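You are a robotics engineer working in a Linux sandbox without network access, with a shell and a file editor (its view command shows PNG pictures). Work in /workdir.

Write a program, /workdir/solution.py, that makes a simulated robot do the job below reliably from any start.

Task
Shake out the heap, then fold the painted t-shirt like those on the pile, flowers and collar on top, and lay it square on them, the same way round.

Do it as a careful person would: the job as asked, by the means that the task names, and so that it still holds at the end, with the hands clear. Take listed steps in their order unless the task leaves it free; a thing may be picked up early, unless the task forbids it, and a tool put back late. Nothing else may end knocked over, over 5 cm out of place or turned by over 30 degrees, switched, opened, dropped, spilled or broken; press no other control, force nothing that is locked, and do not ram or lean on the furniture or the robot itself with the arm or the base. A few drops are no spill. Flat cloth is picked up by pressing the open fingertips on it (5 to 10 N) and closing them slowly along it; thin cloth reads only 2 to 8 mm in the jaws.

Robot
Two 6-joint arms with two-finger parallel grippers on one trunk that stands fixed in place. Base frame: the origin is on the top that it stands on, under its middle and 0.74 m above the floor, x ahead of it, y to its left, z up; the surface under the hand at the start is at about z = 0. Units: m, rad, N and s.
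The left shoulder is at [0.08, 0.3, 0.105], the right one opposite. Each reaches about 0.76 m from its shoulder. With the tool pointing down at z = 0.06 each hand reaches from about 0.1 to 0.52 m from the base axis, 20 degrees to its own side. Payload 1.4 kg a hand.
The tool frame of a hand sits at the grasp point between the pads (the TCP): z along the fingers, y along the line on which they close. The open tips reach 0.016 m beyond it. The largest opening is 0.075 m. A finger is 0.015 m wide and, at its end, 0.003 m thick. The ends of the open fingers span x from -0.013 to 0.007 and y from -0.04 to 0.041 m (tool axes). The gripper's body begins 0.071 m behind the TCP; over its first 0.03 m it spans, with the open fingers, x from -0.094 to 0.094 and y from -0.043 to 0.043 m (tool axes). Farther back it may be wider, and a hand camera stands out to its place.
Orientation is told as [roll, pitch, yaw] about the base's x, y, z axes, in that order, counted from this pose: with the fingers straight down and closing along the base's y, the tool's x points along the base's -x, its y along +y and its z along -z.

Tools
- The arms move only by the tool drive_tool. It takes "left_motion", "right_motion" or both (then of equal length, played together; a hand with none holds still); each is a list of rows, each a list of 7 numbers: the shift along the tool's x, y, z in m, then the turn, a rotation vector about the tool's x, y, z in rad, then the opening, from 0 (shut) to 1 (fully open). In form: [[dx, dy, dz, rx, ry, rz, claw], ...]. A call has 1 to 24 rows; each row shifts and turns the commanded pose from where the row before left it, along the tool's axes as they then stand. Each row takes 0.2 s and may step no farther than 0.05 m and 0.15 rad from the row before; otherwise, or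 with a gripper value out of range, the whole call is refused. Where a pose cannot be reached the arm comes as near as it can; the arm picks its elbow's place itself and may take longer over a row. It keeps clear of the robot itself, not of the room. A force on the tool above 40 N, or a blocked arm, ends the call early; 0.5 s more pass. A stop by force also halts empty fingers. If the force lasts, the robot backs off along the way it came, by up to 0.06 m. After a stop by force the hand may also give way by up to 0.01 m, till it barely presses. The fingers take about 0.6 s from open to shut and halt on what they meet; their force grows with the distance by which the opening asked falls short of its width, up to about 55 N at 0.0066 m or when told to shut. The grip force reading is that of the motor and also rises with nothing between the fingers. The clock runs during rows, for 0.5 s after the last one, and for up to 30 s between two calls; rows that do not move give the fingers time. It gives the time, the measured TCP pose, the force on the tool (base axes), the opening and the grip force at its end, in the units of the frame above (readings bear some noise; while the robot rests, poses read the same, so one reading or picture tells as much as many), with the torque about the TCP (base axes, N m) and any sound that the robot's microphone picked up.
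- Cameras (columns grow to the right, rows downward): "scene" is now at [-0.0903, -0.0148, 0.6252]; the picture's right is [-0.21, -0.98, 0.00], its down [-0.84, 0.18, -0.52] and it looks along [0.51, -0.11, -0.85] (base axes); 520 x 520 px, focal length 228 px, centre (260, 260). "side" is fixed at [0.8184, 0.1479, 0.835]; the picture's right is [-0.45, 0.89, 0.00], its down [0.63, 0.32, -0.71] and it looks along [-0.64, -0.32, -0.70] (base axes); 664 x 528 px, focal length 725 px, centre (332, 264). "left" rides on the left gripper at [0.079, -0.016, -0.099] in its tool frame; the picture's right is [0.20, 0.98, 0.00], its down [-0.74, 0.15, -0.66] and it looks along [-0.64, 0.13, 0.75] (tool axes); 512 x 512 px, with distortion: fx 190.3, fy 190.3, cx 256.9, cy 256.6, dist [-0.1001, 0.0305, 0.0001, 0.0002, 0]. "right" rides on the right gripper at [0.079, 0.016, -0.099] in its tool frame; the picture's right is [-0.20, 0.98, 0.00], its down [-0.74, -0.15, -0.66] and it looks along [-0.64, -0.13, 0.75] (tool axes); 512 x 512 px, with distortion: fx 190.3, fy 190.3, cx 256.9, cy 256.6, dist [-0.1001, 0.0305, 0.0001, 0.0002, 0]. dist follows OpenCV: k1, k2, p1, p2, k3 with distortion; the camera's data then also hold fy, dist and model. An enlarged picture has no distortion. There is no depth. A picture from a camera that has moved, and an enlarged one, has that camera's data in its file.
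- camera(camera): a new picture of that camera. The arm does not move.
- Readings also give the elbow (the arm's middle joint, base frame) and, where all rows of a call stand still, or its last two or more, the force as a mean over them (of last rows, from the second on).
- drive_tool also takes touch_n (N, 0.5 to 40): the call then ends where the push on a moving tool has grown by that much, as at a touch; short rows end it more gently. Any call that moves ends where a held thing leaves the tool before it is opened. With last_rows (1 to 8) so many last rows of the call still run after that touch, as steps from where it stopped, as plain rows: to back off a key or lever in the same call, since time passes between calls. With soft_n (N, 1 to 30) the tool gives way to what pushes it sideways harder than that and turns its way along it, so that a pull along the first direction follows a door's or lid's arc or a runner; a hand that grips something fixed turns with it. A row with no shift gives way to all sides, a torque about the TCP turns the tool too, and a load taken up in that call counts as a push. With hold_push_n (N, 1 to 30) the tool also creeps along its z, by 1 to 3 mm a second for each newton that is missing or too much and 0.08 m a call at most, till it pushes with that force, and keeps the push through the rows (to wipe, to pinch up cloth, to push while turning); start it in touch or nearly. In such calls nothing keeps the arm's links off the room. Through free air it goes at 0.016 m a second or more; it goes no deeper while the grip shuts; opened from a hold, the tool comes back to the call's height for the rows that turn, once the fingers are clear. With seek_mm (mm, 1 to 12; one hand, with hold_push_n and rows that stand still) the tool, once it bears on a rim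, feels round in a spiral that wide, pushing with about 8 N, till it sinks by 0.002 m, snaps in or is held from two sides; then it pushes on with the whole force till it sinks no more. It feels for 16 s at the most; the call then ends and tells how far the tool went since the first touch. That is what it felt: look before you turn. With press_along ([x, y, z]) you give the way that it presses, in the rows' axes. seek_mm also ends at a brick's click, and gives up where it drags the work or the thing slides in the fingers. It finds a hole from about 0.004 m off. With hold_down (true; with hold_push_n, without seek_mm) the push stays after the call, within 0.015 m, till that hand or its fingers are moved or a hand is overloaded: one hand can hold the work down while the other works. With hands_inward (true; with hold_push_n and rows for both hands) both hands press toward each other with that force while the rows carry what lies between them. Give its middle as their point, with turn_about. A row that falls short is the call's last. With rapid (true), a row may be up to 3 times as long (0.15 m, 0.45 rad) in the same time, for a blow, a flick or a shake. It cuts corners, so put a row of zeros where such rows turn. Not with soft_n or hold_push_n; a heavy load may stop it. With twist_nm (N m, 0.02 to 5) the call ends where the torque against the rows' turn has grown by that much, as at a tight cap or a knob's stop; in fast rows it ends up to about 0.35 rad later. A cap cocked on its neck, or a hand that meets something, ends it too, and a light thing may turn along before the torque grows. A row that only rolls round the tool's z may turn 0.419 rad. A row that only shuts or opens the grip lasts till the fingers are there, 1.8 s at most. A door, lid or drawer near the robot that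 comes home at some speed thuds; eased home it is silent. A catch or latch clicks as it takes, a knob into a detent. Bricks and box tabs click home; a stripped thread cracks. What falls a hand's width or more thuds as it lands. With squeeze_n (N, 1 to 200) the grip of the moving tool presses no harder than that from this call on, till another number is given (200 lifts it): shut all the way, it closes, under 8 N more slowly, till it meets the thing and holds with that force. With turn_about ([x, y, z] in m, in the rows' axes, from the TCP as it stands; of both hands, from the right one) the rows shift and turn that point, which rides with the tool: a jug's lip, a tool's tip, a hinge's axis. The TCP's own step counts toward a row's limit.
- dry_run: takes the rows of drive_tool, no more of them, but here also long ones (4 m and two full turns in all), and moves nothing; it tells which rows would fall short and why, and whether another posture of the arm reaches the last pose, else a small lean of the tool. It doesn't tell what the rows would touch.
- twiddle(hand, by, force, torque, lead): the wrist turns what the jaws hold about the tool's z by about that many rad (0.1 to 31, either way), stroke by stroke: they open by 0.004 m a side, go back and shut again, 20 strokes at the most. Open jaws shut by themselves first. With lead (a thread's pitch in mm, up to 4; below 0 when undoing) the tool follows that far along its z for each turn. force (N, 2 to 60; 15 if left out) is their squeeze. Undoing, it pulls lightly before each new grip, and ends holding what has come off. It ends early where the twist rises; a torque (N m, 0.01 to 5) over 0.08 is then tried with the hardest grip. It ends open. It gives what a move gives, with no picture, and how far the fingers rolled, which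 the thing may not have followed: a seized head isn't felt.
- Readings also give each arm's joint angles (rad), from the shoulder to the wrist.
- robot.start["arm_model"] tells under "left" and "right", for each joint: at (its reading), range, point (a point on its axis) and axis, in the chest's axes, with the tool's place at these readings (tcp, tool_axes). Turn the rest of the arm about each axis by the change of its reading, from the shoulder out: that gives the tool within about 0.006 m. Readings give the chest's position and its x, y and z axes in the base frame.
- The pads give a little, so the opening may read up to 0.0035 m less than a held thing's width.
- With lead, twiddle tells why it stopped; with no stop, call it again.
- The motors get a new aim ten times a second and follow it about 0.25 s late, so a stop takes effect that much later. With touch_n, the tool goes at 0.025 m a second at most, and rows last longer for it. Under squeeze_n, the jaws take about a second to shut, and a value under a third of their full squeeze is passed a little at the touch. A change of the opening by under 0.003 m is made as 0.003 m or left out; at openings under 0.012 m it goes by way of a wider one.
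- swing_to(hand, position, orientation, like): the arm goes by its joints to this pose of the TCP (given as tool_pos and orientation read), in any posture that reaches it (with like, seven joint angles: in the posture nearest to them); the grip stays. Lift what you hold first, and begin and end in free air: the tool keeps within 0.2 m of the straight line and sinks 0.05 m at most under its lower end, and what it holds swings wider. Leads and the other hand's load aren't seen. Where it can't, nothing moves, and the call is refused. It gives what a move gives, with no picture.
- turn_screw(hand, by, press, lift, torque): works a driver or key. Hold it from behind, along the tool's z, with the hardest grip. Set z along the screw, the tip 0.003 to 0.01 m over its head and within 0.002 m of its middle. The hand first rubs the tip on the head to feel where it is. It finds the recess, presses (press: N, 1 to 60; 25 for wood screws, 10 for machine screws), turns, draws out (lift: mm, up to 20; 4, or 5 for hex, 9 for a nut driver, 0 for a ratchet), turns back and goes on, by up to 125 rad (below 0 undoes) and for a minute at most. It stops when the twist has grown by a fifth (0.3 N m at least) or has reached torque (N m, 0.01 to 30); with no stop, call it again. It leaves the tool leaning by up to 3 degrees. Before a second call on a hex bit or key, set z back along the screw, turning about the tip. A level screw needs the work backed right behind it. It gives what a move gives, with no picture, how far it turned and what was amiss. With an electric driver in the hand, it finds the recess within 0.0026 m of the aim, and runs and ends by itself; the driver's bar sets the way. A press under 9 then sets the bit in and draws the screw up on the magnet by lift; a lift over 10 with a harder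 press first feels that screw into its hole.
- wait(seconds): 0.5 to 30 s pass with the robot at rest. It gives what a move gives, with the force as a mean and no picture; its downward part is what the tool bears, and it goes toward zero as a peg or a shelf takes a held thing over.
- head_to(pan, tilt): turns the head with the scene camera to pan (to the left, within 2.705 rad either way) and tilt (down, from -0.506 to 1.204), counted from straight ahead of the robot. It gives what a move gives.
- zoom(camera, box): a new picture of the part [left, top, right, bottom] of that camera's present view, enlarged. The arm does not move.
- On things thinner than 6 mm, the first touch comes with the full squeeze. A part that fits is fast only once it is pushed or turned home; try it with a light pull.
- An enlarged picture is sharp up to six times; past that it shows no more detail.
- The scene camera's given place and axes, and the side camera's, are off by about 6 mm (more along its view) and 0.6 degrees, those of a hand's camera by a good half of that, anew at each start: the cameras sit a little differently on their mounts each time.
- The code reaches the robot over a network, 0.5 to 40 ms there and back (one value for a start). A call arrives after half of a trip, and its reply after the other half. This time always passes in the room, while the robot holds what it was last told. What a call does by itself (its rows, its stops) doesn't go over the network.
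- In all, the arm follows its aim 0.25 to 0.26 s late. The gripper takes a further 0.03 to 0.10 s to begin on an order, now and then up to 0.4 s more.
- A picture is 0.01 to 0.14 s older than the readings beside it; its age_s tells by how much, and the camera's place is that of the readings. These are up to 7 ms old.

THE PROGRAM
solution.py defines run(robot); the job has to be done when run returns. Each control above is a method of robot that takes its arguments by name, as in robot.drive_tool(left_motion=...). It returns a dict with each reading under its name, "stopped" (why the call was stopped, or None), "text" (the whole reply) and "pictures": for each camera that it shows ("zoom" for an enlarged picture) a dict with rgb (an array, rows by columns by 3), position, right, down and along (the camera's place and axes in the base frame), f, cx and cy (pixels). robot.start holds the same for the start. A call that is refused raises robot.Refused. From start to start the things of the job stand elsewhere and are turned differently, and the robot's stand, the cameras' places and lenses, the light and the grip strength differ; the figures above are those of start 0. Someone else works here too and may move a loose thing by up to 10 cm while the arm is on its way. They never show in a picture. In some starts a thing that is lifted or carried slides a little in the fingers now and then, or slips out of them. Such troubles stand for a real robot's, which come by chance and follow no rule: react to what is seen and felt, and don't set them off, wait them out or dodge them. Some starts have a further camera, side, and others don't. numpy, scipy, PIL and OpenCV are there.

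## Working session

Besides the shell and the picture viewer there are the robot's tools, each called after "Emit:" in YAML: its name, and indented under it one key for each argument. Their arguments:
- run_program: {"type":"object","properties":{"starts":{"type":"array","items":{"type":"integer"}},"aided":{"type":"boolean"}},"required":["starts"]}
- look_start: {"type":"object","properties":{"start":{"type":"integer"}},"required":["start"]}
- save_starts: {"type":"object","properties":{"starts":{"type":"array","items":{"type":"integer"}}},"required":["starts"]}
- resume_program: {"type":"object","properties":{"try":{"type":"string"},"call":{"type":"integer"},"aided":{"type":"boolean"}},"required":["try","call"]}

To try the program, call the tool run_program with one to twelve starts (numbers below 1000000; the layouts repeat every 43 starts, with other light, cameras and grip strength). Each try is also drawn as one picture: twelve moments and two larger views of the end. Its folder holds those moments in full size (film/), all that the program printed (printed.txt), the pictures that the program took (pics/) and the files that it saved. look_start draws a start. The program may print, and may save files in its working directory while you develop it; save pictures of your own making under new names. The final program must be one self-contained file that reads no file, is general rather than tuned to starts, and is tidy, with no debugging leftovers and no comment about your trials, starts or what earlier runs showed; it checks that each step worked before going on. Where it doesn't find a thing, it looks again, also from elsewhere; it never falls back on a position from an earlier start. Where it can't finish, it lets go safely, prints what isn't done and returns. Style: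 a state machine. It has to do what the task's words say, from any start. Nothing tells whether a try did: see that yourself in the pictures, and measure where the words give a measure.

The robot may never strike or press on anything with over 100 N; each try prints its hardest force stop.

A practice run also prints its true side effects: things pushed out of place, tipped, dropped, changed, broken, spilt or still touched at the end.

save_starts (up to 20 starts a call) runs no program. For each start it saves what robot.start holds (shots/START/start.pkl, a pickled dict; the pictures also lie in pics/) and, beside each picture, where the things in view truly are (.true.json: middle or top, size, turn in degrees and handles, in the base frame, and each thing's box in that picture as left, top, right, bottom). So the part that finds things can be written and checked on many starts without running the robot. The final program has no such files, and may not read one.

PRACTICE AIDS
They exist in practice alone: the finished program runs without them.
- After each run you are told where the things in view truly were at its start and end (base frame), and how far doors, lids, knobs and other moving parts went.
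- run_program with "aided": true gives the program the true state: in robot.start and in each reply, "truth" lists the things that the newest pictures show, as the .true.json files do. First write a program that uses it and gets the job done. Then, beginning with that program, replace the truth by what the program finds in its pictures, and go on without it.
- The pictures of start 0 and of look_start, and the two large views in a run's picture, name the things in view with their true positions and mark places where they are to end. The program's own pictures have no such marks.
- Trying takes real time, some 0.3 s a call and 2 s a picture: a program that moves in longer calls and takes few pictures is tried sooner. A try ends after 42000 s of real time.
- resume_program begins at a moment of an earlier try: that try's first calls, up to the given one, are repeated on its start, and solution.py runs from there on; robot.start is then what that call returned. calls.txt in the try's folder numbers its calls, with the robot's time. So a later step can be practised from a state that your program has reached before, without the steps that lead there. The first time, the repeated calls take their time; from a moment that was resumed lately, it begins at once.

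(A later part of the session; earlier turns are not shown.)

```bash
cd /workdir/dev; cat p3.py
```

```text
# ------------------------------------------------------------------ motion

def leg(step=0.048, rows=1, curved=False, **goals):
    """A stretch of way, straight or curved round the arm's foot.

    Each hand's goal is (point, axes, jaw), with None for no change.
    """
    return step, rows, curved, goals


def through(goals, step=0.035):
    return [leg(step, **each) for each in goals]


class Arms:
    """Both arms, commanded by where their fingertips are to be."""

    def __init__(self, robot, eye):
        self.robot, self.room = robot, eye.room
        self.reply = robot.start
        self.error = {hand: np.zeros(9) for hand in HANDS}
        self.sent = {hand: self.reading(hand) for hand in HANDS}
        self.wish = {hand: self.sent[hand][1] for hand in HANDS}
        self.jaw = {hand: OPENING for hand in HANDS}
        self.rests = {}

    def find_rest(self, hand, eye, cloth):
        """A pose in which the arm hides the least of the table, and none of these points, from the scene camera."""
        swing, radius, z = np.mgrid[-1.3:0.65:0.1, 0.22:0.58:0.04, 0.1:0.17:0.06].reshape(3, -1)
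        points = at(BASE[hand] + radius[:, None] * heading(-SIDE[hand] * swing), z)
        axes = tool_axes(hand, points, np.outer(2 * z + 3 * (radius - 0.38).clip(0), [1, 0, 0]))
        balls = forward(hand, inverse(hand, points, axes))[2]
        table = at(np.mgrid[0.1:0.72:0.04, -0.4:0.45:0.04].reshape(2, -1).T, 0)
        table = table[self.room.inside(table) > 0]
        hidden = [(eye.uncovered(table, each, BALLS) < 0.02).mean() + 2 * (eye.uncovered(cloth, each, BALLS) < 0.04).mean() for each in balls]
        costs = (hidden + 10 * self.room.fault(hand, points, axes) + 2 * (0.035 - self.room.clearance(balls)).clip(0)
                 + 0.03 * norm(points - self.sent[hand][0]))
        self.rests[hand] = points[costs.argmin()], axes[costs.argmin()]

    def reading(self, hand):
        roll, pitch, yaw = self.reply[hand + "_orientation"]
        axes = turn(2, yaw) @ turn(1, pitch) @ turn(0, roll) @ DOWN
        return np.array(self.reply[hand + "_tool_pos"]) + axes @ TIP, axes

    @staticmethod
    def corrected(hand, pose, error):
        """The true pose behind a reading, given offsets of the joints and a shift."""
        tip, axes, _ = forward(hand, inverse(hand, *pose) + error[:6])
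        return tip + error[6:], axes

    def uncorrected(self, hand, point, axes):
        error = self.error[hand]
        return forward(hand, inverse(hand, point - error[6:], axes) - error[:6])[:2]

    def pose(self, hand):
        return self.corrected(hand, self.reading(hand), self.error[hand])

    def aim(self, hand):
        return self.corrected(hand, self.sent[hand], self.error[hand])

    def balls(self, hand):
        return forward(hand, inverse(hand, *self.pose(hand)))[2]

    def width(self, hand):
        return self.reply[hand + "_grip_width"]

    def trace(self, legs):
        """Each hand's way in small steps of point, attitude and jaw; its last wish for axes; where the legs end."""
        ways = {}
        for hand in HANDS:
            point, axes = self.aim(hand)
            ways[hand] = [np.r_[point, attitude(hand, point, axes), self.jaw[hand]]]
        wishes, marks = dict(self.wish), [0]
        for _, _, curved, goals in legs:
            ends = {hand: way[-1].copy() for hand, way in ways.items()}
            for hand, (point, wish, jaw) in goals.items():
                end = ends[hand]
                end[:3], end[6] = end[:3] if point is None else point, end[6] if jaw is None else jaw
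                if point is not None or wish is not None:
                    wishes[hand] = wishes[hand] if wish is None else wish
                    angles = attitude(hand, end[:3], wishes[hand])
                    if wish is None:
                        angles[2] = end[5] + wrap(angles[2] - end[5])
                    end[3:6] = self.room.lean(hand, end[:3], angles)[0]
            count = 1 + int(max(max(norm((ends[hand] - way[-1])[:3]) / 0.02, norm((ends[hand] - way[-1])[3:6]) / 0.12)
                                for hand, way in ways.items()))
            for hand, way in ways.items():
                steps = np.linspace(way[-1], ends[hand], count + 1)
                if curved:
                    outward = steps[[0, -1], :2] - BASE[hand]
                    swing, radius = np.linspace(*np.c_[bearing(outward), norm(outward)], count + 1).T
                    steps[:, :2] = BASE[hand] + radius[:, None] * heading(swing)
                way.extend(steps[1:])
            marks.append(marks[-1] + count)
        return {hand: np.array(way) for hand, way in ways.items()}, wishes, marks

    def plan(self, legs, unchecked=0):
        """The poses of each moving hand row by row, the last wishes for axes, and the worst fault on the way."""
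        ways, wishes, marks = self.trace(legs)
        moving = [hand for hand in HANDS if any(hand in each[-1] for each in legs)]
        for hand in moving:
            ways[hand][:, 3:6] = self.room.lean_along(hand, ways[hand][:, :3], ways[hand][:, 3:6])
        poses = {hand: (way[:, :3], tool_axes(hand, way[:, :3], way[:, 3:6])) for hand, way in ways.items()}
        faults = [self.room.fault(hand, *poses[hand]) for hand in moving] + [crowding(poses["left"], poses["right"])]
        shifts = np.max([norm(np.diff(points, axis=0)) for points, _ in poses.values()], 0)
        turns = np.max([Rotation.from_matrix(axes[:-1].swapaxes(1, 2) @ axes[1:]).magnitude() for _, axes in poses.values()], 0)
        grace = (1.3 - np.r_[0, np.cumsum(shifts)] / 0.2).clip(0, 1)
        fault = max((each - each[0] * grace)[marks[unchecked]:].max() for each in faults)
        stations, careful = [], 0.6 * ndimage.minimum_filter1d(apart(poses["left"], poses["right"]), 7)[1:].clip(0.04)
        for (step, count, _, _), first, last in zip(legs, marks, marks[1:]):
            steps = np.minimum(step, careful + 2 * (careful - 0.04).clip(0))
            times = np.maximum(np.maximum(shifts / steps, turns / np.where(steps > 0.05, 0.3, 0.14))[first:last], 1e-6)
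            times = np.r_[0, np.cumsum(times)]
            count = max(count, int(np.ceil(times[-1] - 0.03)))
            stations += list(np.interp(np.linspace(0, times[-1], count + 1)[1:], times, np.arange(first, last + 1)))
        rows = {hand: np.array([np.interp(stations, np.arange(len(column)), column) for column in ways[hand].T]).T for hand in moving}
        return ({hand: [(row[:3], tool_axes(hand, row[:3], row[3:6]), row[6]) for row in rows[hand]] for hand in moving},
                wishes, fault)

    def rows(self, ways, most_shift, most_turn):
        """Relative rows for drive_tool; a step that is too long is cut up."""
        rows = {hand: [] for hand in ways}
        last = {hand: (self.sent[hand][0] - self.sent[hand][1] @ TIP, self.sent[hand][1]) for hand in ways}
        for poses in zip(*ways.values()):
            goals = {hand: (point - axes @ TIP, axes, jaw) for hand, (point, axes, jaw) in zip(ways, poses)}
            parts = int(max(max(norm(goals[hand][0] - last[hand][0]) / most_shift,
                                norm(rotvec(last[hand][1], goals[hand][1])) / most_turn) for hand in ways)) + 1
            for hand, (point, axes, jaw) in goals.items():
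                shift, spin = (point - last[hand][0]) / parts, rotvec(last[hand][1], axes) / parts
                frame = last[hand][1]
                for _ in range(parts):
                    rows[hand].append([float(v) for v in (*(frame.T @ shift), *spin, np.clip(jaw / OPENING, 0, 1))])
                    frame = frame @ Rotation.from_rotvec(spin).as_matrix()
                last[hand] = point, axes
        return rows

    def move(self, *legs):
        self.move_best([legs])

    def press(self, *legs):
        """Play legs whose goals lie beyond what the hands touch."""
        self.play(*self.plan(legs)[:2], False)

    def move_best(self, routes):
        legs, ways, wishes = self.choose(routes)
        self.play(ways, wishes, any(each[0] > 0.05 for each in legs))

    def choose(self, routes):
        """The first clear one of the routes, else the best if it is nearly clear, with its plan."""
        plans = []
        for legs in routes:
            plans.append((legs, *self.plan(legs)))
            if plans[-1][3] < 0.004:
                break
        *best, fault = min(plans, key=lambda plan: plan[3])
        if fault > 0.014:
            raise Setback("the arms have no clear way")
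        return best

    def move_true(self, legs):
        """Play legs with the hands' lag made up for, if there is room for that."""
        self.move_best([self.made_up(legs), legs])

    def play(self, ways, wishes, rapid):
        ways = {hand: [(*self.uncorrected(hand, point, axes), jaw) for point, axes, jaw in way]
                for hand, way in ways.items()}
        rows = self.rows(ways, *((0.149, 0.449) if rapid else (0.0499, 0.149)))
        self.wish = wishes
        options = {"rapid": True} if rapid else {}
        for first in range(0, max(map(len, rows.values())), 24):
            part = {hand + "_motion": rows[hand][first:first + 24] for hand in rows}
            self.reply = self.robot.drive_tool(**part, **options)
            stopped = self.reply["stopped"]
            trouble = stopped or ("hand out of reach" in self.reply["text"] and "a hand fell short")
            if trouble:
                for hand in ways:
                    self.jaw[hand] = part[hand + "_motion"][-1][6] * OPENING
                    self.settle(hand, not stopped)
                raise Setback(trouble)
        for hand, way in ways.items():
            self.sent[hand], self.jaw[hand] = way[-1][:2], way[-1][2]

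    def settle(self, hand, anew):
        """Take the measured pose for the commanded one, as it is after a stop or else once it is sent anew."""
        self.sent[hand] = self.reading(hand)
        if anew:
            with suppress(self.robot.Refused):
                self.reply = self.robot.swing_to(hand=hand, position=self.reply[hand + "_tool_pos"], like=self.reply[hand + "_joint angles"],
                                                 orientation=self.reply[hand + "_orientation"])

    @staticmethod
    def pressing(hand, point, axes, force):
        """The pose to send a hand to, so that its soft joints press straight down at a point with a force."""
        q = inverse(hand, point, axes)
        levers = (forward(hand, q[..., None, :] + 0.01 * np.eye(6))[0] - forward(hand, q[..., None, :])[0])[..., 2] / 0.01
        tip, axes, _ = forward(hand, q - force * levers / STIFFNESS)
        return tip - 0.004 * UP, axes

    def pinch_options(self, hand, point, closing, slack, rough=False):
        """The best axes for level fingertips that close near a direction, and their costs."""
        yaw, tilt = np.radians(np.mgrid[-180:180:20, -39:40:13] if rough else np.mgrid[-180:180:10, -48:49:6]).reshape(2, -1)
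        point, closing = point[..., None, :], closing[..., None, :]
        axes = turn(2, bearing(closing) - np.pi / 2 + yaw) @ turn(1, tilt) @ DOWN
        faults = self.room.fault(hand, point, axes) * (1 + rough)
        if not rough:
            faults += self.room.fault(hand, *self.pressing(hand, point, axes, 8.0)) + self.room.fault(hand, point + 0.055 * UP, axes)
        roll = attitude(hand, point, axes)[..., 2]
        costs = 1000 * faults + (np.sin(yaw) / slack) ** 4 + 2 * tilt ** 2 + 12 * tilt ** 4 + 0.1 * roll ** 2 + 100 * (np.abs(roll) > 1.85)
        best = np.argsort(costs)[..., :12 if rough else 90]
        return np.take_along_axis(axes, best[..., None, None], -3), np.take_along_axis(costs, best, -1)

    def attitudes(self, ways, wishes):
        """Goals that take both hands on from their first poses, turned as nearly as room allows to the wished axes; their cost."""
        grid = np.mgrid[-0.6:1.81:0.15, -0.9:0.91:0.3, -1.8:1.81:0.45].reshape(3, -1).T
        stages = []
        for i in range(len(ways["left"])):
            options, edge = [], unit(ways["left"][i] - ways["right"][i])
            for hand in HANDS:
                point, wish = ways[hand][i], wishes[hand][i]
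                angles = np.vstack([attitude(hand, point, wish), grid])
                axes = tool_axes(hand, point, angles)
                balls = forward(hand, inverse(hand, point, axes))[2]
                costs = 300 * self.room.fault(hand, point, axes) + 2 * (1 - axes @ (edge @ wish) @ edge) + 0.7 * (1 - axes[:, :, 2] @ wish[:, 2])
                best = np.argsort(costs)[:150] if stages else [0]
                options.append((angles[best], costs[best], balls[best, 4:]))
            angles, costs, balls = zip(*options)
            gaps = cdist(balls[0].reshape(-1, 3), balls[1].reshape(-1, 3)).reshape(balls[0].shape[:2] * 2) - BALLS[4:, None, None] - BALLS[4:]
            total = costs[0][:, None] + costs[1] + 400 * (0.03 - gaps.min((1, 3))).clip(0)
            changes = [cdist(now, before, "sqeuclidean") for now, before in zip(angles, stages[-1][0] if stages else angles)]
            if stages:
                total += (((stages[-1][1] + changes[0][..., None]).min(1))[:, None] + changes[1]).min(2)
            stages.append((angles, total, changes))
        chosen, ahead = [], 0
        for angles, total, changes in reversed(stages):
            picks = np.unravel_index((total + ahead).argmin(), total.shape)
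            ahead = changes[0][picks[0]][:, None] + changes[1][picks[1]]
            chosen.insert(0, [each[pick] for each, pick in zip(angles, picks)])
        return self.polished(ways, wishes, np.array(chosen))

    def polished(self, ways, wishes, rough):
        """Goals with rough attitudes bettered, so that the arms keep clear between the marks too; their cost."""
        marks = np.arange(len(rough))
        blend = (1 - np.abs(np.arange(0.25, marks[-1] + 0.1, 0.25)[:, None] - marks)).clip(0)
        edges = ways["left"] - ways["right"]
        edges = (edges / norm(edges)[:, None])[..., None]

        def misfits(free):
            angles = np.concatenate([np.broadcast_to(rough[:1], (len(free), 1, 2, 3)), free.reshape(len(free), -1, 2, 3)], 1)
            parts, poses = [np.diff(angles, axis=1), 10 * (np.abs(angles[..., 1:]) - [1.25, 1.88]).clip(0)], []
            for i, hand in enumerate(HANDS):
                points = blend @ ways[hand]
                poses.append((points, tool_axes(hand, points, blend @ angles[:, :, i])))
                astray = tool_axes(hand, ways[hand], angles[:, :, i]) - wishes[hand]
                parts += [150 * self.room.fault(hand, *poses[-1]), astray @ wishes[hand].swapaxes(1, 2) @ edges, 0.6 * astray[..., 2]]
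            parts.append(200 * (0.03 - apart(*poses)).clip(0))
            return np.hstack([part.reshape(len(free), -1) for part in parts])

        def slopes(free):
            values = misfits(free + 0.01 * np.eye(len(free) + 1, len(free), -1))
            return (values[1:] - values[0]).T / 0.01

        fit = least_squares(lambda free: misfits(free[None])[0], rough[1:].ravel() + 0.003, slopes, max_nfev=25, ftol=1e-3)
        return [{hand: (ways[hand][i], tool_axes(hand, ways[hand][i], angles), None) for hand, angles in zip(HANDS, pair)}
                for i, pair in enumerate(fit.x.reshape(-1, 2, 3), 1)], 2 * fit.cost

    def made_up(self, legs):
        """The legs with their goals shifted by as much as the hands now trail and sag."""
        lags = {hand: np.clip(self.aim(hand)[0] - self.pose(hand)[0], -0.012, [0.012, 0.012, 0.03]) for hand in HANDS}
        return [(*pace, {hand: (point + lags[hand], *rest) for hand, (point, *rest) in goals.items()}) for *pace, goals in legs]

    def detour(self, goals):
        """Legs by which the hands get round each other and the room, found by growing random trees from both ends."""
        poses = [{hand: self.aim(hand) for hand in HANDS}, {hand: goals.get(hand, self.aim(hand))[:2] for hand in HANDS}]
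        ends = np.array([[np.r_[point, self.room.lean(hand, point, attitude(hand, point, axes))[0]]
                          for hand, (point, axes) in each.items()] for each in poses])
        scale, moving = np.array([1.0, 1.0, 1.0, 0.2, 0.2, 0.12]), np.array([[hand in goals] for hand in HANDS])

        def faults(states):
            pair = [(each[:, :3], tool_axes(hand, each[:, :3], each[:, 3:])) for hand, each in zip(HANDS, states.swapaxes(0, 1))]
            floor = (ends[:, None, :, 2] + 0.4 * (norm(states[..., :2] - ends[:, None, :, :2]) - 0.03).clip(0)).min(0).clip(None, 0.07)
            return sum(map(self.room.fault, HANDS, *zip(*pair))) + crowding(*pair) + (floor - states[..., 2]).clip(0).sum(-1)

        def advance(here, there):
            states = np.linspace(here, there, 2 + int(norm((there - here) * scale).max() / 0.015))
            grace = (1.3 - norm((states - ends[:, None]) * scale).max(-1) / 0.15).clip(0, 1)
            good = np.argmax(np.r_[faults(states) > 0.002 + end_faults @ grace, True])
            return states[good - 1 if good == len(states) else max(good - 2, 0)]

        def grow(tree, target):
            path = min(tree, key=lambda path: np.square((path[-1] - target) * scale).sum())
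            tree.append([*path, advance(path[-1], target)])
            return tree[-1][-1]

        end_faults, trees, dice = faults(ends), [[[end]] for end in ends], np.random.default_rng(0)
        for count in range(500):
            target = ends[0] + dice.uniform(-0.3, 1.3, (2, 1)).clip(0, 1) * (ends[1] - ends[0])
            target += moving * dice.uniform(0, 0.14, (2, 1)) * dice.normal(size=(2, 6)) / scale
            reached = grow(trees[count % 2], target)
            if np.allclose(grow(trees[1 - count % 2], reached), reached):
                path = trees[0][-1] + trees[1][-1][-2::-1]
                while len(path) > 1:
                    path = next((path[i:] for i in range(len(path) - 1, 1, -1) if np.allclose(advance(path[0], path[i]), path[i])), path[1:])
                    yield leg(0.06, **{hand: (state[:3], tool_axes(hand, state[:3], state[3:]), goals[hand][2])
                                       for hand, state in zip(HANDS, path[0]) if hand in goals})
                return
        raise Setback("the arms have no clear way")

    def travel(self, **goals):
        """Go through free air to goals, coming from above where there is room for that."""
        def routes():
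            lifts = {hand: (at(self.aim(hand)[0], 0.09), None, None) for hand in goals if self.aim(hand)[0][2] < 0.07}
            overs = {hand: (at(point, max(0.09, point[2])), *rest) for hand, (point, *rest) in goals.items()}
            downs = {hand: goal for hand, goal in goals.items() if goal[0][2] < 0.09}
            yield [each for each in (leg(0.07, **lifts), leg(0.08, curved=True, **overs), leg(0.03, **downs)) if each[-1]]
            yield list(self.detour(goals))

        self.move_best(routes())

    def park(self, *hands):
        """Take hands out of the scene camera's view of the table."""
        goals = {hand: (*self.rests[hand], None) for hand in hands or HANDS if norm(self.aim(hand)[0] - self.rests[hand][0]) > 0.04}
        if goals:
            self.travel(**goals)


def calibrate(arms, eye):
    """Show the fingertips over free spots of the table, touch them, and fit the arms' and the camera's errors."""
    grid, room = eye.GRID, eye.room
    sights, touches = [], []
    for hand in HANDS:
        options = []
        for xy in np.mgrid[0.16:0.6:0.035, -0.3:0.31:0.035].reshape(2, -1).T:
            point = at(xy, 0.04)
            angles, fault = room.lean(hand, point, np.zeros(3))
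            if fault > 0 or abs(angles[0]) > 0.5 or room.inside(xy) < 0.05:
                continue
            axes = tool_axes(hand, point, angles + np.outer([-0.9, -0.45, 0, 0.45, 0.9], UP))
            poses = {hand: (point, axes), OTHER[hand]: arms.aim(OTHER[hand])}
            faults = room.fault(hand, point, axes) + room.fault(hand, at(xy, 0), axes) + crowding(poses["left"], poses["right"])
            margins = [min(eye.uncovered(point, balls[:-2], BALLS[:-2] + 0.012), eye.uncovered(point, arms.balls(OTHER[hand]), BALLS))
                       for balls in forward(hand, inverse(hand, point, axes))[2]] - 100 * faults
            if margins.max() > 0.02:
                options.append((point, axes[margins.argmax()]))
        tried, wanted = [], len(sights) + 6
        while len(sights) < wanted and len(tried) < 9:
            free = -grid.depth(eye.view().cloth)
            options = [(point, axes) for point, axes in options if grid.sample(free, point) > 0.05]
            if not options:
                break
            apart = [min([norm(point - t) for t in tried], default=-norm(point - [0.3, 0, 0])) for point, _ in options]
            point, axes = options.pop(int(np.argmax(apart)))
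            tried.append(point)
            try:
                arms.travel(**{hand: (point, axes, 0.0)})
                pose = arms.reading(hand)
                picture = eye.close_up([pose[0] + 0.07 * at(heading(k * np.pi / 2), 0) for k in range(4)])
                pixel = find_fingertip(picture, pose[0], pose[1][:, 2])
                if pixel is not None:
                    sights.append((hand, pose, picture, pixel))
                arms.press(leg(0.008, **{hand: (*arms.pressing(hand, at(point, -0.004), axes, 4.0), None)}))
                touches.append((hand, arms.reading(hand)))
            except Setback:
                continue
        arms.park(hand)
    fit_errors(arms, eye, sights, touches)
    return sights, touches


def fit_errors(arms, eye, sights, touches):
    spread = np.array([0.01] * 3 + [0.006] * 3 + ([0.015, 0.015, 0.02, 0.04, 0.04, 0.03] + [0.003] * 3) * 2)

    def misfit(x):
        errors = dict(zip(HANDS, x[6:].reshape(2, 9)))
        gaps = [Arms.corrected(hand, pose, errors[hand])[0][2] for hand, pose in touches]
        for hand, pose, picture, pixel in sights:
            point, _ = Arms.corrected(hand, pose, errors[hand])
            gaps += list((project(picture, point, x[:6]) - pixel) * norm(point - picture["position"]) / picture["f"])
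        return np.array(gaps) / 0.002

    def soft(x):
        gaps = misfit(x * spread)
        return np.r_[gaps / (1 + (gaps / 2.5) ** 2) ** 0.35, x]

    x = least_squares(soft, np.zeros(24), max_nfev=12).x * spread
    eye.error = x[:6]
    arms.error = dict(zip(HANDS, x[6:].reshape(2, 9)))
    return misfit(x) * 2
```

```bash
cd /workdir/dev; cat p4.py
```

```text
# ---------------------------------------------------------- handling cloth

Grip = namedtuple("Grip", "point axes")


class Sight:
    """The shirt in one view: its cells, its outline, the part of that which is clear of hidden places, and its tips."""

    def __init__(self, view, mask, hidden):
        self.view, self.grid, self.mask, self.hidden = view, view.grid, mask, hidden
        self.middle = self.grid.xy[mask].mean(0)
        self.flowers = self.grid.xy[mask & view.yellow]
        self.rim = self.grid.outline(mask)
        self.edge = self.rim[self.grid.sample(self.grid.depth(hidden), self.rim) < -0.005]
        disc = np.mgrid[-1:1.01:0.2, -1:1.01:0.2].reshape(2, -1).T
        disc = disc[norm(disc) < 1.01] * 0.04
        covered = self.grid.sample(mask, self.rim[:, None] + disc)
        share = ndimage.uniform_filter1d(covered.mean(1), 5, mode="wrap")
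        peaks = np.flatnonzero((share == ndimage.minimum_filter1d(share, 25, mode="wrap")) & (share < 0.43))
        self.corners = []
        for i in peaks[np.argsort(share[peaks])]:
            if all(norm(self.rim[i] - corner[0]) > 0.015 for corner in self.corners):
                self.corners.append((self.rim[i], unit(covered[i] @ disc), share[i]))


class Box:
    """The rectangle round a folded shirt: its frame, whose y points to the collar, its half sizes, and how well the shirt fills it."""

    def __init__(self, rim, collar):
        degrees = cv2.minAreaRect(rim.astype(np.float32))[2]
        angle = max(np.radians(degrees + np.arange(4) * 90), key=lambda angle: across(heading(angle)) @ collar)
        own = spun(rim, -angle)
        low, high = np.percentile(own, [4, 96], axis=0)
        self.frame, self.collar = Site(spun((low + high) / 2, angle), angle), across(heading(angle))
        self.width, self.length = (high - low) / 2
        self.fill = cv2.contourArea(own.astype(np.float32)) / np.prod(high - low)

    def fits(self, shortest, longest):
        return 0.165 < 2 * self.width < 0.215 and shortest < 2 * self.length < longest and self.fill > 0.85


class Site:
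    """A place and direction on the table at which a move, told in its own frame, is made."""

    def __init__(self, origin, angle):
        self.origin, self.angle = origin, np.asarray(angle)

    def __call__(self, points):
        points = np.asarray(points, float)
        if self.angle.ndim:
            points = points[..., None, :]
        return at(self.origin + spun(points[..., :2], self.angle), points[..., 2])

    def ways(self, ways):
        return {hand: self(way) for hand, way in ways.items()}


class Haul:
    """Ways for both hands to draw the folded shirt by its fold over the table and up onto the pile.

    A pose is the shirt's middle and its angle; side tells which side of it the left hand holds.
    """
    CORNERS = np.array([(x, y, 0) for x in (-0.09, 0.09) for y in (-0.115, 0.0, 0.105)])
    CLIMB = np.array([(0.28, 0.03), (0.26, 0.08), (0.21, 0.12), (0.13, 0.12), (0.032, 0.12), (0.011, 0.093), (0.0, 0.065)])
    STOPS = np.mgrid[0.15:0.66:0.035, -0.5:0.4:0.035, -np.pi:3.1:np.pi / 12].reshape(3, -1).T
    REGRIP = 4.0

    def __init__(self, bench):
        self.bench, pile = bench, bench.pile
        ahead = self.CLIMB[:, :1]
        slants = np.linspace(-0.8, 0.8, 17)
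        middles = Site(pile.middle, pile.angle)(np.stack(np.broadcast_arrays(slants * (ahead - 0.05).clip(0), ahead, 0), -1))
        climbs = at(middles[..., :2], pile.angle)
        costs = np.minimum(*[self.strain(climbs[0], side) for side in (1, -1)]) + self.cramped(climbs[0]) + 3 * slants ** 2
        self.climb = climbs[:, costs.argmin()]

    @staticmethod
    def unwound(poses, side):
        """The poses with the angles that they are reached at without crossing the arms."""
        return at(poses, side * np.pi / 2 + wrap(poses[..., 2] - side * np.pi / 2))

    @staticmethod
    def tips(hand, points):
        """Where fingertips must be to hold cloth at points: far out they point outward, and there their reach ends."""
        outward = points[..., :2] - BASE[hand]
        short = np.interp(norm(outward), [0.5, 0.72, 0.795, 0.995], [0.0, 0.018, 0.018, 0.218])
        return points - at(outward * (short / norm(outward))[..., None], 0)

    def strain(self, poses, side, z=0.04):
        """How hard it is for the arms to hold the shirt in poses."""
        site = Site(poses[:, :2], poses[:, 2])
        points = {hand: site([0.07 * side * SIDE[hand], -0.1, z]) for hand in HANDS}
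        line = self.unwound(poses, side)[:, 2] - side * np.pi / 2
        crossed = sum((SIDE[hand] * (bearing(point[:, :2] - BASE[hand]) - line) - 1.35).clip(0) for hand, point in points.items())
        return 8 * crossed ** 2 + sum(self.bench.reach.cost(hand, self.tips(hand, point)) for hand, point in points.items())

    def cramped(self, poses):
        return self.bench.unfit(Site(poses[:, :2], poses[:, 2])(self.CORNERS)).sum(0)

    def costs(self, starts, ends, side):
        """How bad it is to go straight between poses; the shirt follows best forward, less well sideways and not backward."""
        poses = np.linspace(*np.broadcast_arrays(self.unwound(starts, side), self.unwound(ends, side)), 6)
        steps = np.diff(poses, axis=0)
        aside, back = np.moveaxis(spun(steps[..., :2], -poses[1:, :, 2] + steps[..., 2] / 2), -1, 0)
        sliding = 2 * np.abs(aside - 0.06 * steps[..., 2]) + 0.5 * np.abs(back) + 30 * back.clip(0) + 0.6 * np.abs(steps[..., 2])
        later = poses[1:].reshape(-1, 3)
        return sliding.sum(0) + 0.5 * (self.strain(later, side) + self.cramped(later)).reshape(5, -1).max(0)

    def onward(self, poses, side):
        """How bad it is to go straight from poses to the pile and up on it."""
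        return self.costs(poses, self.climb[0], side) + 0.5 * self.strain(self.climb[3:], side, 0.12).max()

    def trouble(self, poses):
        return np.minimum(self.onward(poses, 1), self.onward(poses, -1)).clip(None, 2 * self.REGRIP)

    def routes(self, pose):
        """Routes from a pose, the best first: the side, the poses, their heights and whether they end on the pile."""
        firsts = {side: self.costs(pose, self.STOPS, side) for side in (1, -1)}
        seconds = {side: self.onward(self.STOPS, side) for side in (1, -1)}
        regrip = {side: self.REGRIP + self.strain(self.STOPS, side, 0.0) for side in (1, -1)}
        options = [(side, side == then, firsts[side] + seconds[then] + (side != then) * regrip[then]) for side in (1, -1) for then in (1, -1)]
        for _ in range(5):
            side, onto, costs = min(options, key=lambda option: option[2].min())
            stop = self.STOPS[costs.argmin()]
            print('  route', side, onto, stop, round(costs.min(), 1))
            costs += 2 * (norm((self.STOPS - stop) * [1, 1, 0.15]) < 0.08) + 0.7
            marks = self.unwound(np.array([pose, stop, self.climb[0]][:2 + onto]), side)
            poses = np.vstack([np.linspace(here, there, 2 + int(norm((there - here) * [1, 1, 0.2]) / 0.11))[1:] for here, there in zip(marks, marks[1:])])
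            climb = self.unwound(self.climb, side)[1:][:99 * onto]
            yield side, np.vstack([marks[0], poses, climb]), np.r_[np.full(1 + len(poses), 0.025), self.CLIMB[1:1 + len(climb), 1]], onto


class Bench:
    """The robot at its table: what it sees, and the moves that it makes with cloth."""

    def __init__(self, robot):
        self.eye = Eye(robot)
        self.room, self.grid = self.eye.room, self.eye.GRID
        self.arms = Arms(robot, self.eye)
        self.reach = Reach(self.room)
        self.pile = None
        self.holding = set()

    def look(self):
        view = self.eye.view()
        self.pile.follow(view)
        table = self.room.inside(self.grid.xy) > -0.15
        hidden = self.pile.mask(self.grid)
        parts = blobs(morph(view.cloth & table & ~hidden, cv2.MORPH_OPEN, 2), 1500)
        if not parts:
            raise Setback("the shirt is not to be seen")
        return Sight(view, parts[0], hidden)

    def grips(self, *choices, slack=1.1):
        """Poses to pinch in and their cost, the best first; a choice gives each hand a point and a way of closing."""
        found = []
        for spots in choices:
            options = {hand: (self.arms.aim(hand)[0][None], self.arms.aim(hand)[1][None], np.zeros(1), np.ones(1)) for hand in HANDS}
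            for hand, (point, closing) in spots.items():
                axes, costs = self.arms.pinch_options(hand, point, closing, slack)
                costs += 100 * (self.room.inside(point) < 0.02) + 100 * (self.pile.distance(point) < 0.025)
                options[hand] = np.array([point, point + 0.04 * UP]), axes, costs, axes[:, :2, 1] @ closing > 0
            left, right = options["left"], options["right"]
            gaps = apart((left[0][:, None, None], left[1][:, None]), (right[0][:, None, None], right[1])).min(0)
            costs = left[2][:, None] + right[2] + 1200 * (0.026 - gaps).clip(0) + 12 * (0.05 - gaps).clip(0)
            flips = 2 * left[3][:, None] + right[3]
            for flip in np.unique(flips):
                best = np.unravel_index(np.where(flips == flip, costs, np.inf).argmin(), costs.shape)
                found.append(({hand: Grip(spots[hand][0], options[hand][1][i]) for hand, i in zip(HANDS, best) if hand in spots}, costs[best]))
        return sorted(found, key=lambda each: each[1])

    @staticmethod
    def either_way(*spots):
        return [dict(zip(HANDS, order)) for order in (spots, spots[::-1])]

    def best_course(self, choices, course):
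        """Of the ways to pinch, the one that best allows the course to follow; gives it, and the goals of that course."""
        plans = []
        for grips, cost in choices:
            if cost < min(choices[0][1] + 5, 14):
                goals, more = self.arms.attitudes(*course(grips))
                lifted = leg(**{hand: (grip.point + 0.025 * UP, grip.axes, None) for hand, grip in grips.items()})
                fault = self.arms.plan([lifted, *through(goals)], 1)[2]
                plans += [(cost + 0.25 * more + 300 * fault, grips, goals)] * int(fault < 0.014)
                print('  course', round(cost, 1), round(more, 1), round(fault, 3), [attitude(h, *grips[h][:2]).round(1).tolist() for h in HANDS])
        if not plans:
            raise Setback("the hands have no room for the next move")
        return min(plans, key=lambda plan: plan[0])[1:]

    def rough_costs(self, spots, slack):
        """Roughly what it costs to pinch with both hands, for many pairs of points and ways of closing."""
        (left, costs), (right, more) = (self.arms.pinch_options(hand, *spots[hand], slack, True) for hand in HANDS)
        gaps = apart((spots["left"][0][:, None, None], left[:, :, None]), (spots["right"][0][:, None, None], right[:, None]))
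        return (costs[:, :, None] + more[:, None] + 600 * (0.03 - gaps).clip(0)).min((1, 2))

    def pinch(self, grips, opening=0.04, force=7.0):
        """Press the open fingertips on the cloth, close them slowly along it and lift a little."""
        arms = self.arms
        arms.travel(**{hand: (point + 0.055 * UP, axes, opening) for hand, (point, axes) in grips.items()})
        aims = {hand: (point + at(point - arms.pose(hand)[0], 0), axes) for hand, (point, axes) in grips.items()}

        def above(height):
            return {hand: (point + height * UP, axes, None) for hand, (point, axes) in aims.items()}

        def pressed(share, jaw=None):
            return {hand: (*arms.pressing(hand, *aim, share * force), jaw) for hand, aim in aims.items()}

        self.holding |= set(grips)
        arms.press(leg(0.02, **above(0.006)), leg(rows=3, **pressed(0.9)))
        try:
            arms.press(leg(rows=7, **pressed(1.15, 0.0)), leg(rows=2, **pressed(1.0)))
        except Setback:
            arms.press(leg(rows=3, **pressed(1.0, 0.0)))
        arms.press(leg(0.02, **above(0.025)))
        self.check_hold()

    def check_hold(self):
        if any(self.arms.width(hand) < 0.001 for hand in self.holding):
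            raise Setback("a hand holds no cloth")

    def release(self, *hands, rise=0.06, stroke=np.zeros(2)):
        """Let go, smooth the pinched edges with a stroke, and draw the fingers back and up."""
        arms = self.arms

        def each(share, back, jaw=None):
            aims = {hand: arms.aim(hand) for hand in hands}
            return {hand: (point + at(share * stroke, 0.003) + back * unit(0.6 * UP - axes[:, 2]), None, jaw) for hand, (point, axes) in aims.items()}

        arms.move_best([leg(rows=3, **each(0.4 * reach, 0, 0.03)), leg(0.02, **each(reach, 0)), leg(0.03, **each(reach, share * rise))]
                       for reach, share in ((1, 1), (1, 0.5), (0.4, 1), (0, 1), (0, 0.5), (0, 0)))
        self.holding -= set(hands)

    def unfit(self, xy):
        """How bad a place on the table is for cloth to lie."""
        xy = xy[..., :2]
        feet = np.minimum(np.minimum(norm(xy - BASE["left"]), norm(xy - BASE["right"])), norm(xy)) - 0.06
        walls = self.room.from_walls(xy)
        room = np.array([self.pile.distance(xy) - 0.01, feet, self.room.inside(xy), walls - 0.03, xy[..., 0] - 0.04])
        return (30 * (-room).clip(0) + 2 * (0.04 - room).clip(0, 0.04)).sum(0)

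    def sites(self, ways, cloth, angles, later, trouble):
        """Sites at which the hands can follow their ways, the cloth finds room and later points are in reach."""
        x, y, angle = (a.ravel() for a in np.meshgrid(np.arange(0.12, 0.56, 0.015), np.arange(-0.33, 0.34, 0.015), angles))
        origin, costs = np.c_[x, y], 0.5 * np.hypot(x - 0.3, y)

        def reaching(site, points):
            return sum(np.min([self.reach.cost(hand, site(each)) for hand in HANDS if key != OTHER[hand]], 0).max(0)
                       for key, each in points.items())

        def crowded(site):
            points = {hand: site(ways[hand]) if hand in ways else self.arms.aim(hand)[0] for hand in HANDS}
            return 50 * crowding(*[(point, self.holding_axes(hand, point)) for hand, point in points.items()]).max(0)

        for term, keep in ((lambda site: reaching(site, {hand: way[[0, -1]] for hand, way in ways.items()}), 12000),
                           (lambda site: reaching(site, ways) + reaching(site, later) + self.unfit(site(cloth)).sum(0), 1200),
                           (trouble, 400), (crowded, 400)):
            costs = costs + term(Site(origin, angle))
            best = np.argsort(costs)[:keep]
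            origin, angle, costs = origin[best], angle[best], costs[best]
        penalties = np.zeros(len(costs))
        for _ in range(10):
            best = (costs + penalties).argmin()
            yield Site(origin[best], angle[best]), costs[best]
            penalties += 0.5 * (norm(origin - origin[best]) + 0.2 * np.abs(angle - angle[best]) < 0.035)

    def site(self, ways, cloth, angles, later, trouble=lambda site: 0):
        """The best of the sites whose ways the arms can really take, and its cost."""
        tried = []
        for site, cost in self.sites(ways, np.array(cloth), np.radians(angles), later, trouble):
            extra = 200 * self.arms.plan(self.along(site.ways(ways)), 1)[2]
            tried.append((site, cost + extra))
            if extra < 0.3:
                break
        return min(tried, key=lambda each: each[1])

    @staticmethod
    def holding_axes(hand, point):
        """Axes for hanging cloth, the fingers pointing the more outward the higher and farther they are."""
        tilt = np.minimum(2.4 * point[..., 2] + 3 * (norm(point[..., :2] - BASE[hand]) - 0.48).clip(0), 1.3)
        return tool_axes(hand, point, tilt[..., None] * [1, 0, 0])

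    def along(self, ways, step=0.06):
        """Legs that take held cloth through each hand's points."""
        return [leg(step, **{hand: (point, self.holding_axes(hand, point), None) for hand, point in zip(ways, points)})
                for points in zip(*ways.values())]

    def hoist(self, ways):
        """Lift held cloth to the first points of the ways, straight or else by going up them backward."""
        heres = {hand: self.arms.aim(hand)[0] for hand in ways}
        last = len(next(iter(ways.values()))) - 1
        routes = []
        for join in dict.fromkeys((last // 2, 1, 0, last)):
            for rise in (0.12, 0.04):
                first = {hand: (at(here + 0.15 * (ways[hand][join] - here), here[2] + rise), None, None) for hand, here in heres.items()}
                routes.append([leg(0.07, **first), *self.along({hand: way[join::-1] for hand, way in ways.items()}, 0.07)])
        self.arms.move_best(routes)
        self.check_hold()

    def shake(self, way, times):
        """Jerk the hanging cloth to and fro along a way."""
        aims = {hand: self.arms.aim(hand) for hand in self.holding}
        back, rest = ({hand: (*each, None) for hand, each in goals.items()} for goals in (aims, dict.fromkeys(aims, (None, None))))
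        jerks = [{hand: (point + size * unit(way - drop * UP), axes, None) for hand, (point, axes) in aims.items()}
                 for size, drop in ((0.1, 0.2), (0.07, 0.5), (0.05, 1.0))]
        self.arms.move_best(through([jerk, back, rest], 0.14) * times for jerk in jerks)
        self.check_hold()

    def onto(self, poses, ways):
        """The ways, with a start put before them on which the hands swing round from their poses and rise where there is room."""
        left, right = (np.array([poses[hand][0], ways[hand][0]]) for hand in HANDS)
        angles = wrap(bearing(left - right) - np.pi / 2) + np.pi / 2
        shares, options = np.array([0.0, 0.25, 0.6]), []
        angle, span = (np.interp(shares, [0, 1], ends) for ends in (angles, norm(left - right)))
        for power, early, out in np.mgrid[0.8:2.1:0.6, 0:0.31:0.3, 0:0.11:0.05].reshape(3, -1).T:
            middle = (left + right)[0] / 2 + np.outer(shares + early * (shares > 0), np.diff(left + right, axis=0) / 2) + np.outer(shares > 0, [out, 0, 0])
            start = {hand: at(middle[:, :2] + SIDE[hand] * span[:, None] / 2 * heading(angle), np.interp(shares ** power, [0, 1], ends[:, 2]))
                     for hand, ends in zip(HANDS, (left, right))}
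            options.append((sum(self.reach.cost(hand, start[hand][1:] + nudge).sum() for hand in HANDS for nudge in ([0, 0, 0], [-0.03, 0, 0.02]))
                            + 0.1 * power + 0.2 * early + out, start))
        start = min(options, key=lambda option: option[0])[1]
        return {hand: np.vstack([start[hand], ways[hand]]) for hand in HANDS}

    def slung(self, poses, holds, ways):
        """The course from poses onto two ways and along them, with the cloth between the hands untwisted.

        A hold is the axes in which a hand has pinched, with the direction in which the cloth runs from there to the other hand.
        """
        ways = self.onto(poses, ways)
        edges = ways["left"] - ways["right"]
        edges /= norm(edges)[:, None]
        wishes = {}
        for hand, (axes, run) in holds.items():
            fingers = Rotation.from_rotvec(-np.minimum(2.4 * ways[hand][:, 2:], 1.2) * edges).apply(-UP)
            held, hung = (np.stack([edge, down, np.cross(edge, down)], -1) for edge, down in ((at(run, 0), -UP), (-SIDE[hand] * edges, fingers)))
            wishes[hand] = np.concatenate([poses[hand][1][None], (hung @ held.T @ axes)[1:]])
        return ways, wishes

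    @staticmethod
    def widened(goals, by):
        """The goals with the hands farther apart."""
        return [{hand: (point + by / 2 * unit(point - each[OTHER[hand]][0]), *rest) for hand, (point, *rest) in each.items()} for each in goals]

    def tauten(self, goal, most, step):
        """Draw the hands apart from a goal till the cloth between them is taut; gives how much farther than the goal's that is."""
        span, extra = norm(goal["left"][0] - goal["right"][0]), 0.0
        while True:
            self.arms.move(*through(self.widened([goal], extra), 0.05))
            self.check_hold()
            held_back = span + extra - norm(self.arms.pose("left")[0] - self.arms.pose("right")[0])
            if held_back > 0.014 or span + extra >= most:
                return extra - 2 * max(held_back - 0.018, 0)
            extra = min(extra + step, most - span + 1e-6)

    def fold(self, choices, target, arch, opening=0.04):
        """Pinch the cloth, carry the pinched points over in an arch to their targets, and let go."""
        angles = np.radians([0, 40, 70, 100, 130, 155, 180])[:, None]
        shares = (1 - np.cos(angles)) / 2
        onward = unit(sum(target(grip.point) - grip.point for grip in choices[0][0].values())[:2])
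        leaning = Rotation.from_rotvec(0.8 * shares * at(across(onward), 0)).as_matrix()

        def course(grips):
            shifts = {hand: target(grip.point) - grip.point for hand, grip in grips.items()}
            return ({hand: grips[hand].point + shares * shift + (0.02 + arch * np.sin(angles) * norm(shift) / 2) * UP for hand, shift in shifts.items()},
                    {hand: leaning @ grip.axes for hand, grip in grips.items()})

        grips, goals = self.best_course(choices, course)
        self.pinch(grips, opening)
        self.arms.move(*through(goals[:-1]))
        self.arms.move_true(through(goals[-1:]))
        self.check_hold()
        self.release(*HANDS, stroke=0.015 * onward)

    def put_down(self):
        """Lower whatever the hands hold toward the middle of the table and let it go."""
        arms = self.arms
        heres = {hand: arms.aim(hand)[0] for hand in self.holding}
        try:
            if any(here[2] > 0.12 and arms.width(hand) > 0.001 for hand, here in heres.items()):
                spots = {hand: np.array([0.28, 0.12 * SIDE[hand] * (len(heres) - 1), 0.1]) for hand in heres}
                arms.move_best([self.along({hand: [at(here + share * (spots[hand] - here), 0.1), spots[hand]]
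                                            for hand, here in heres.items()}) for share in (0.9, 0.5, 0.0)])
        finally:
            if heres:
                self.release(*heres, rise=0.04)
```

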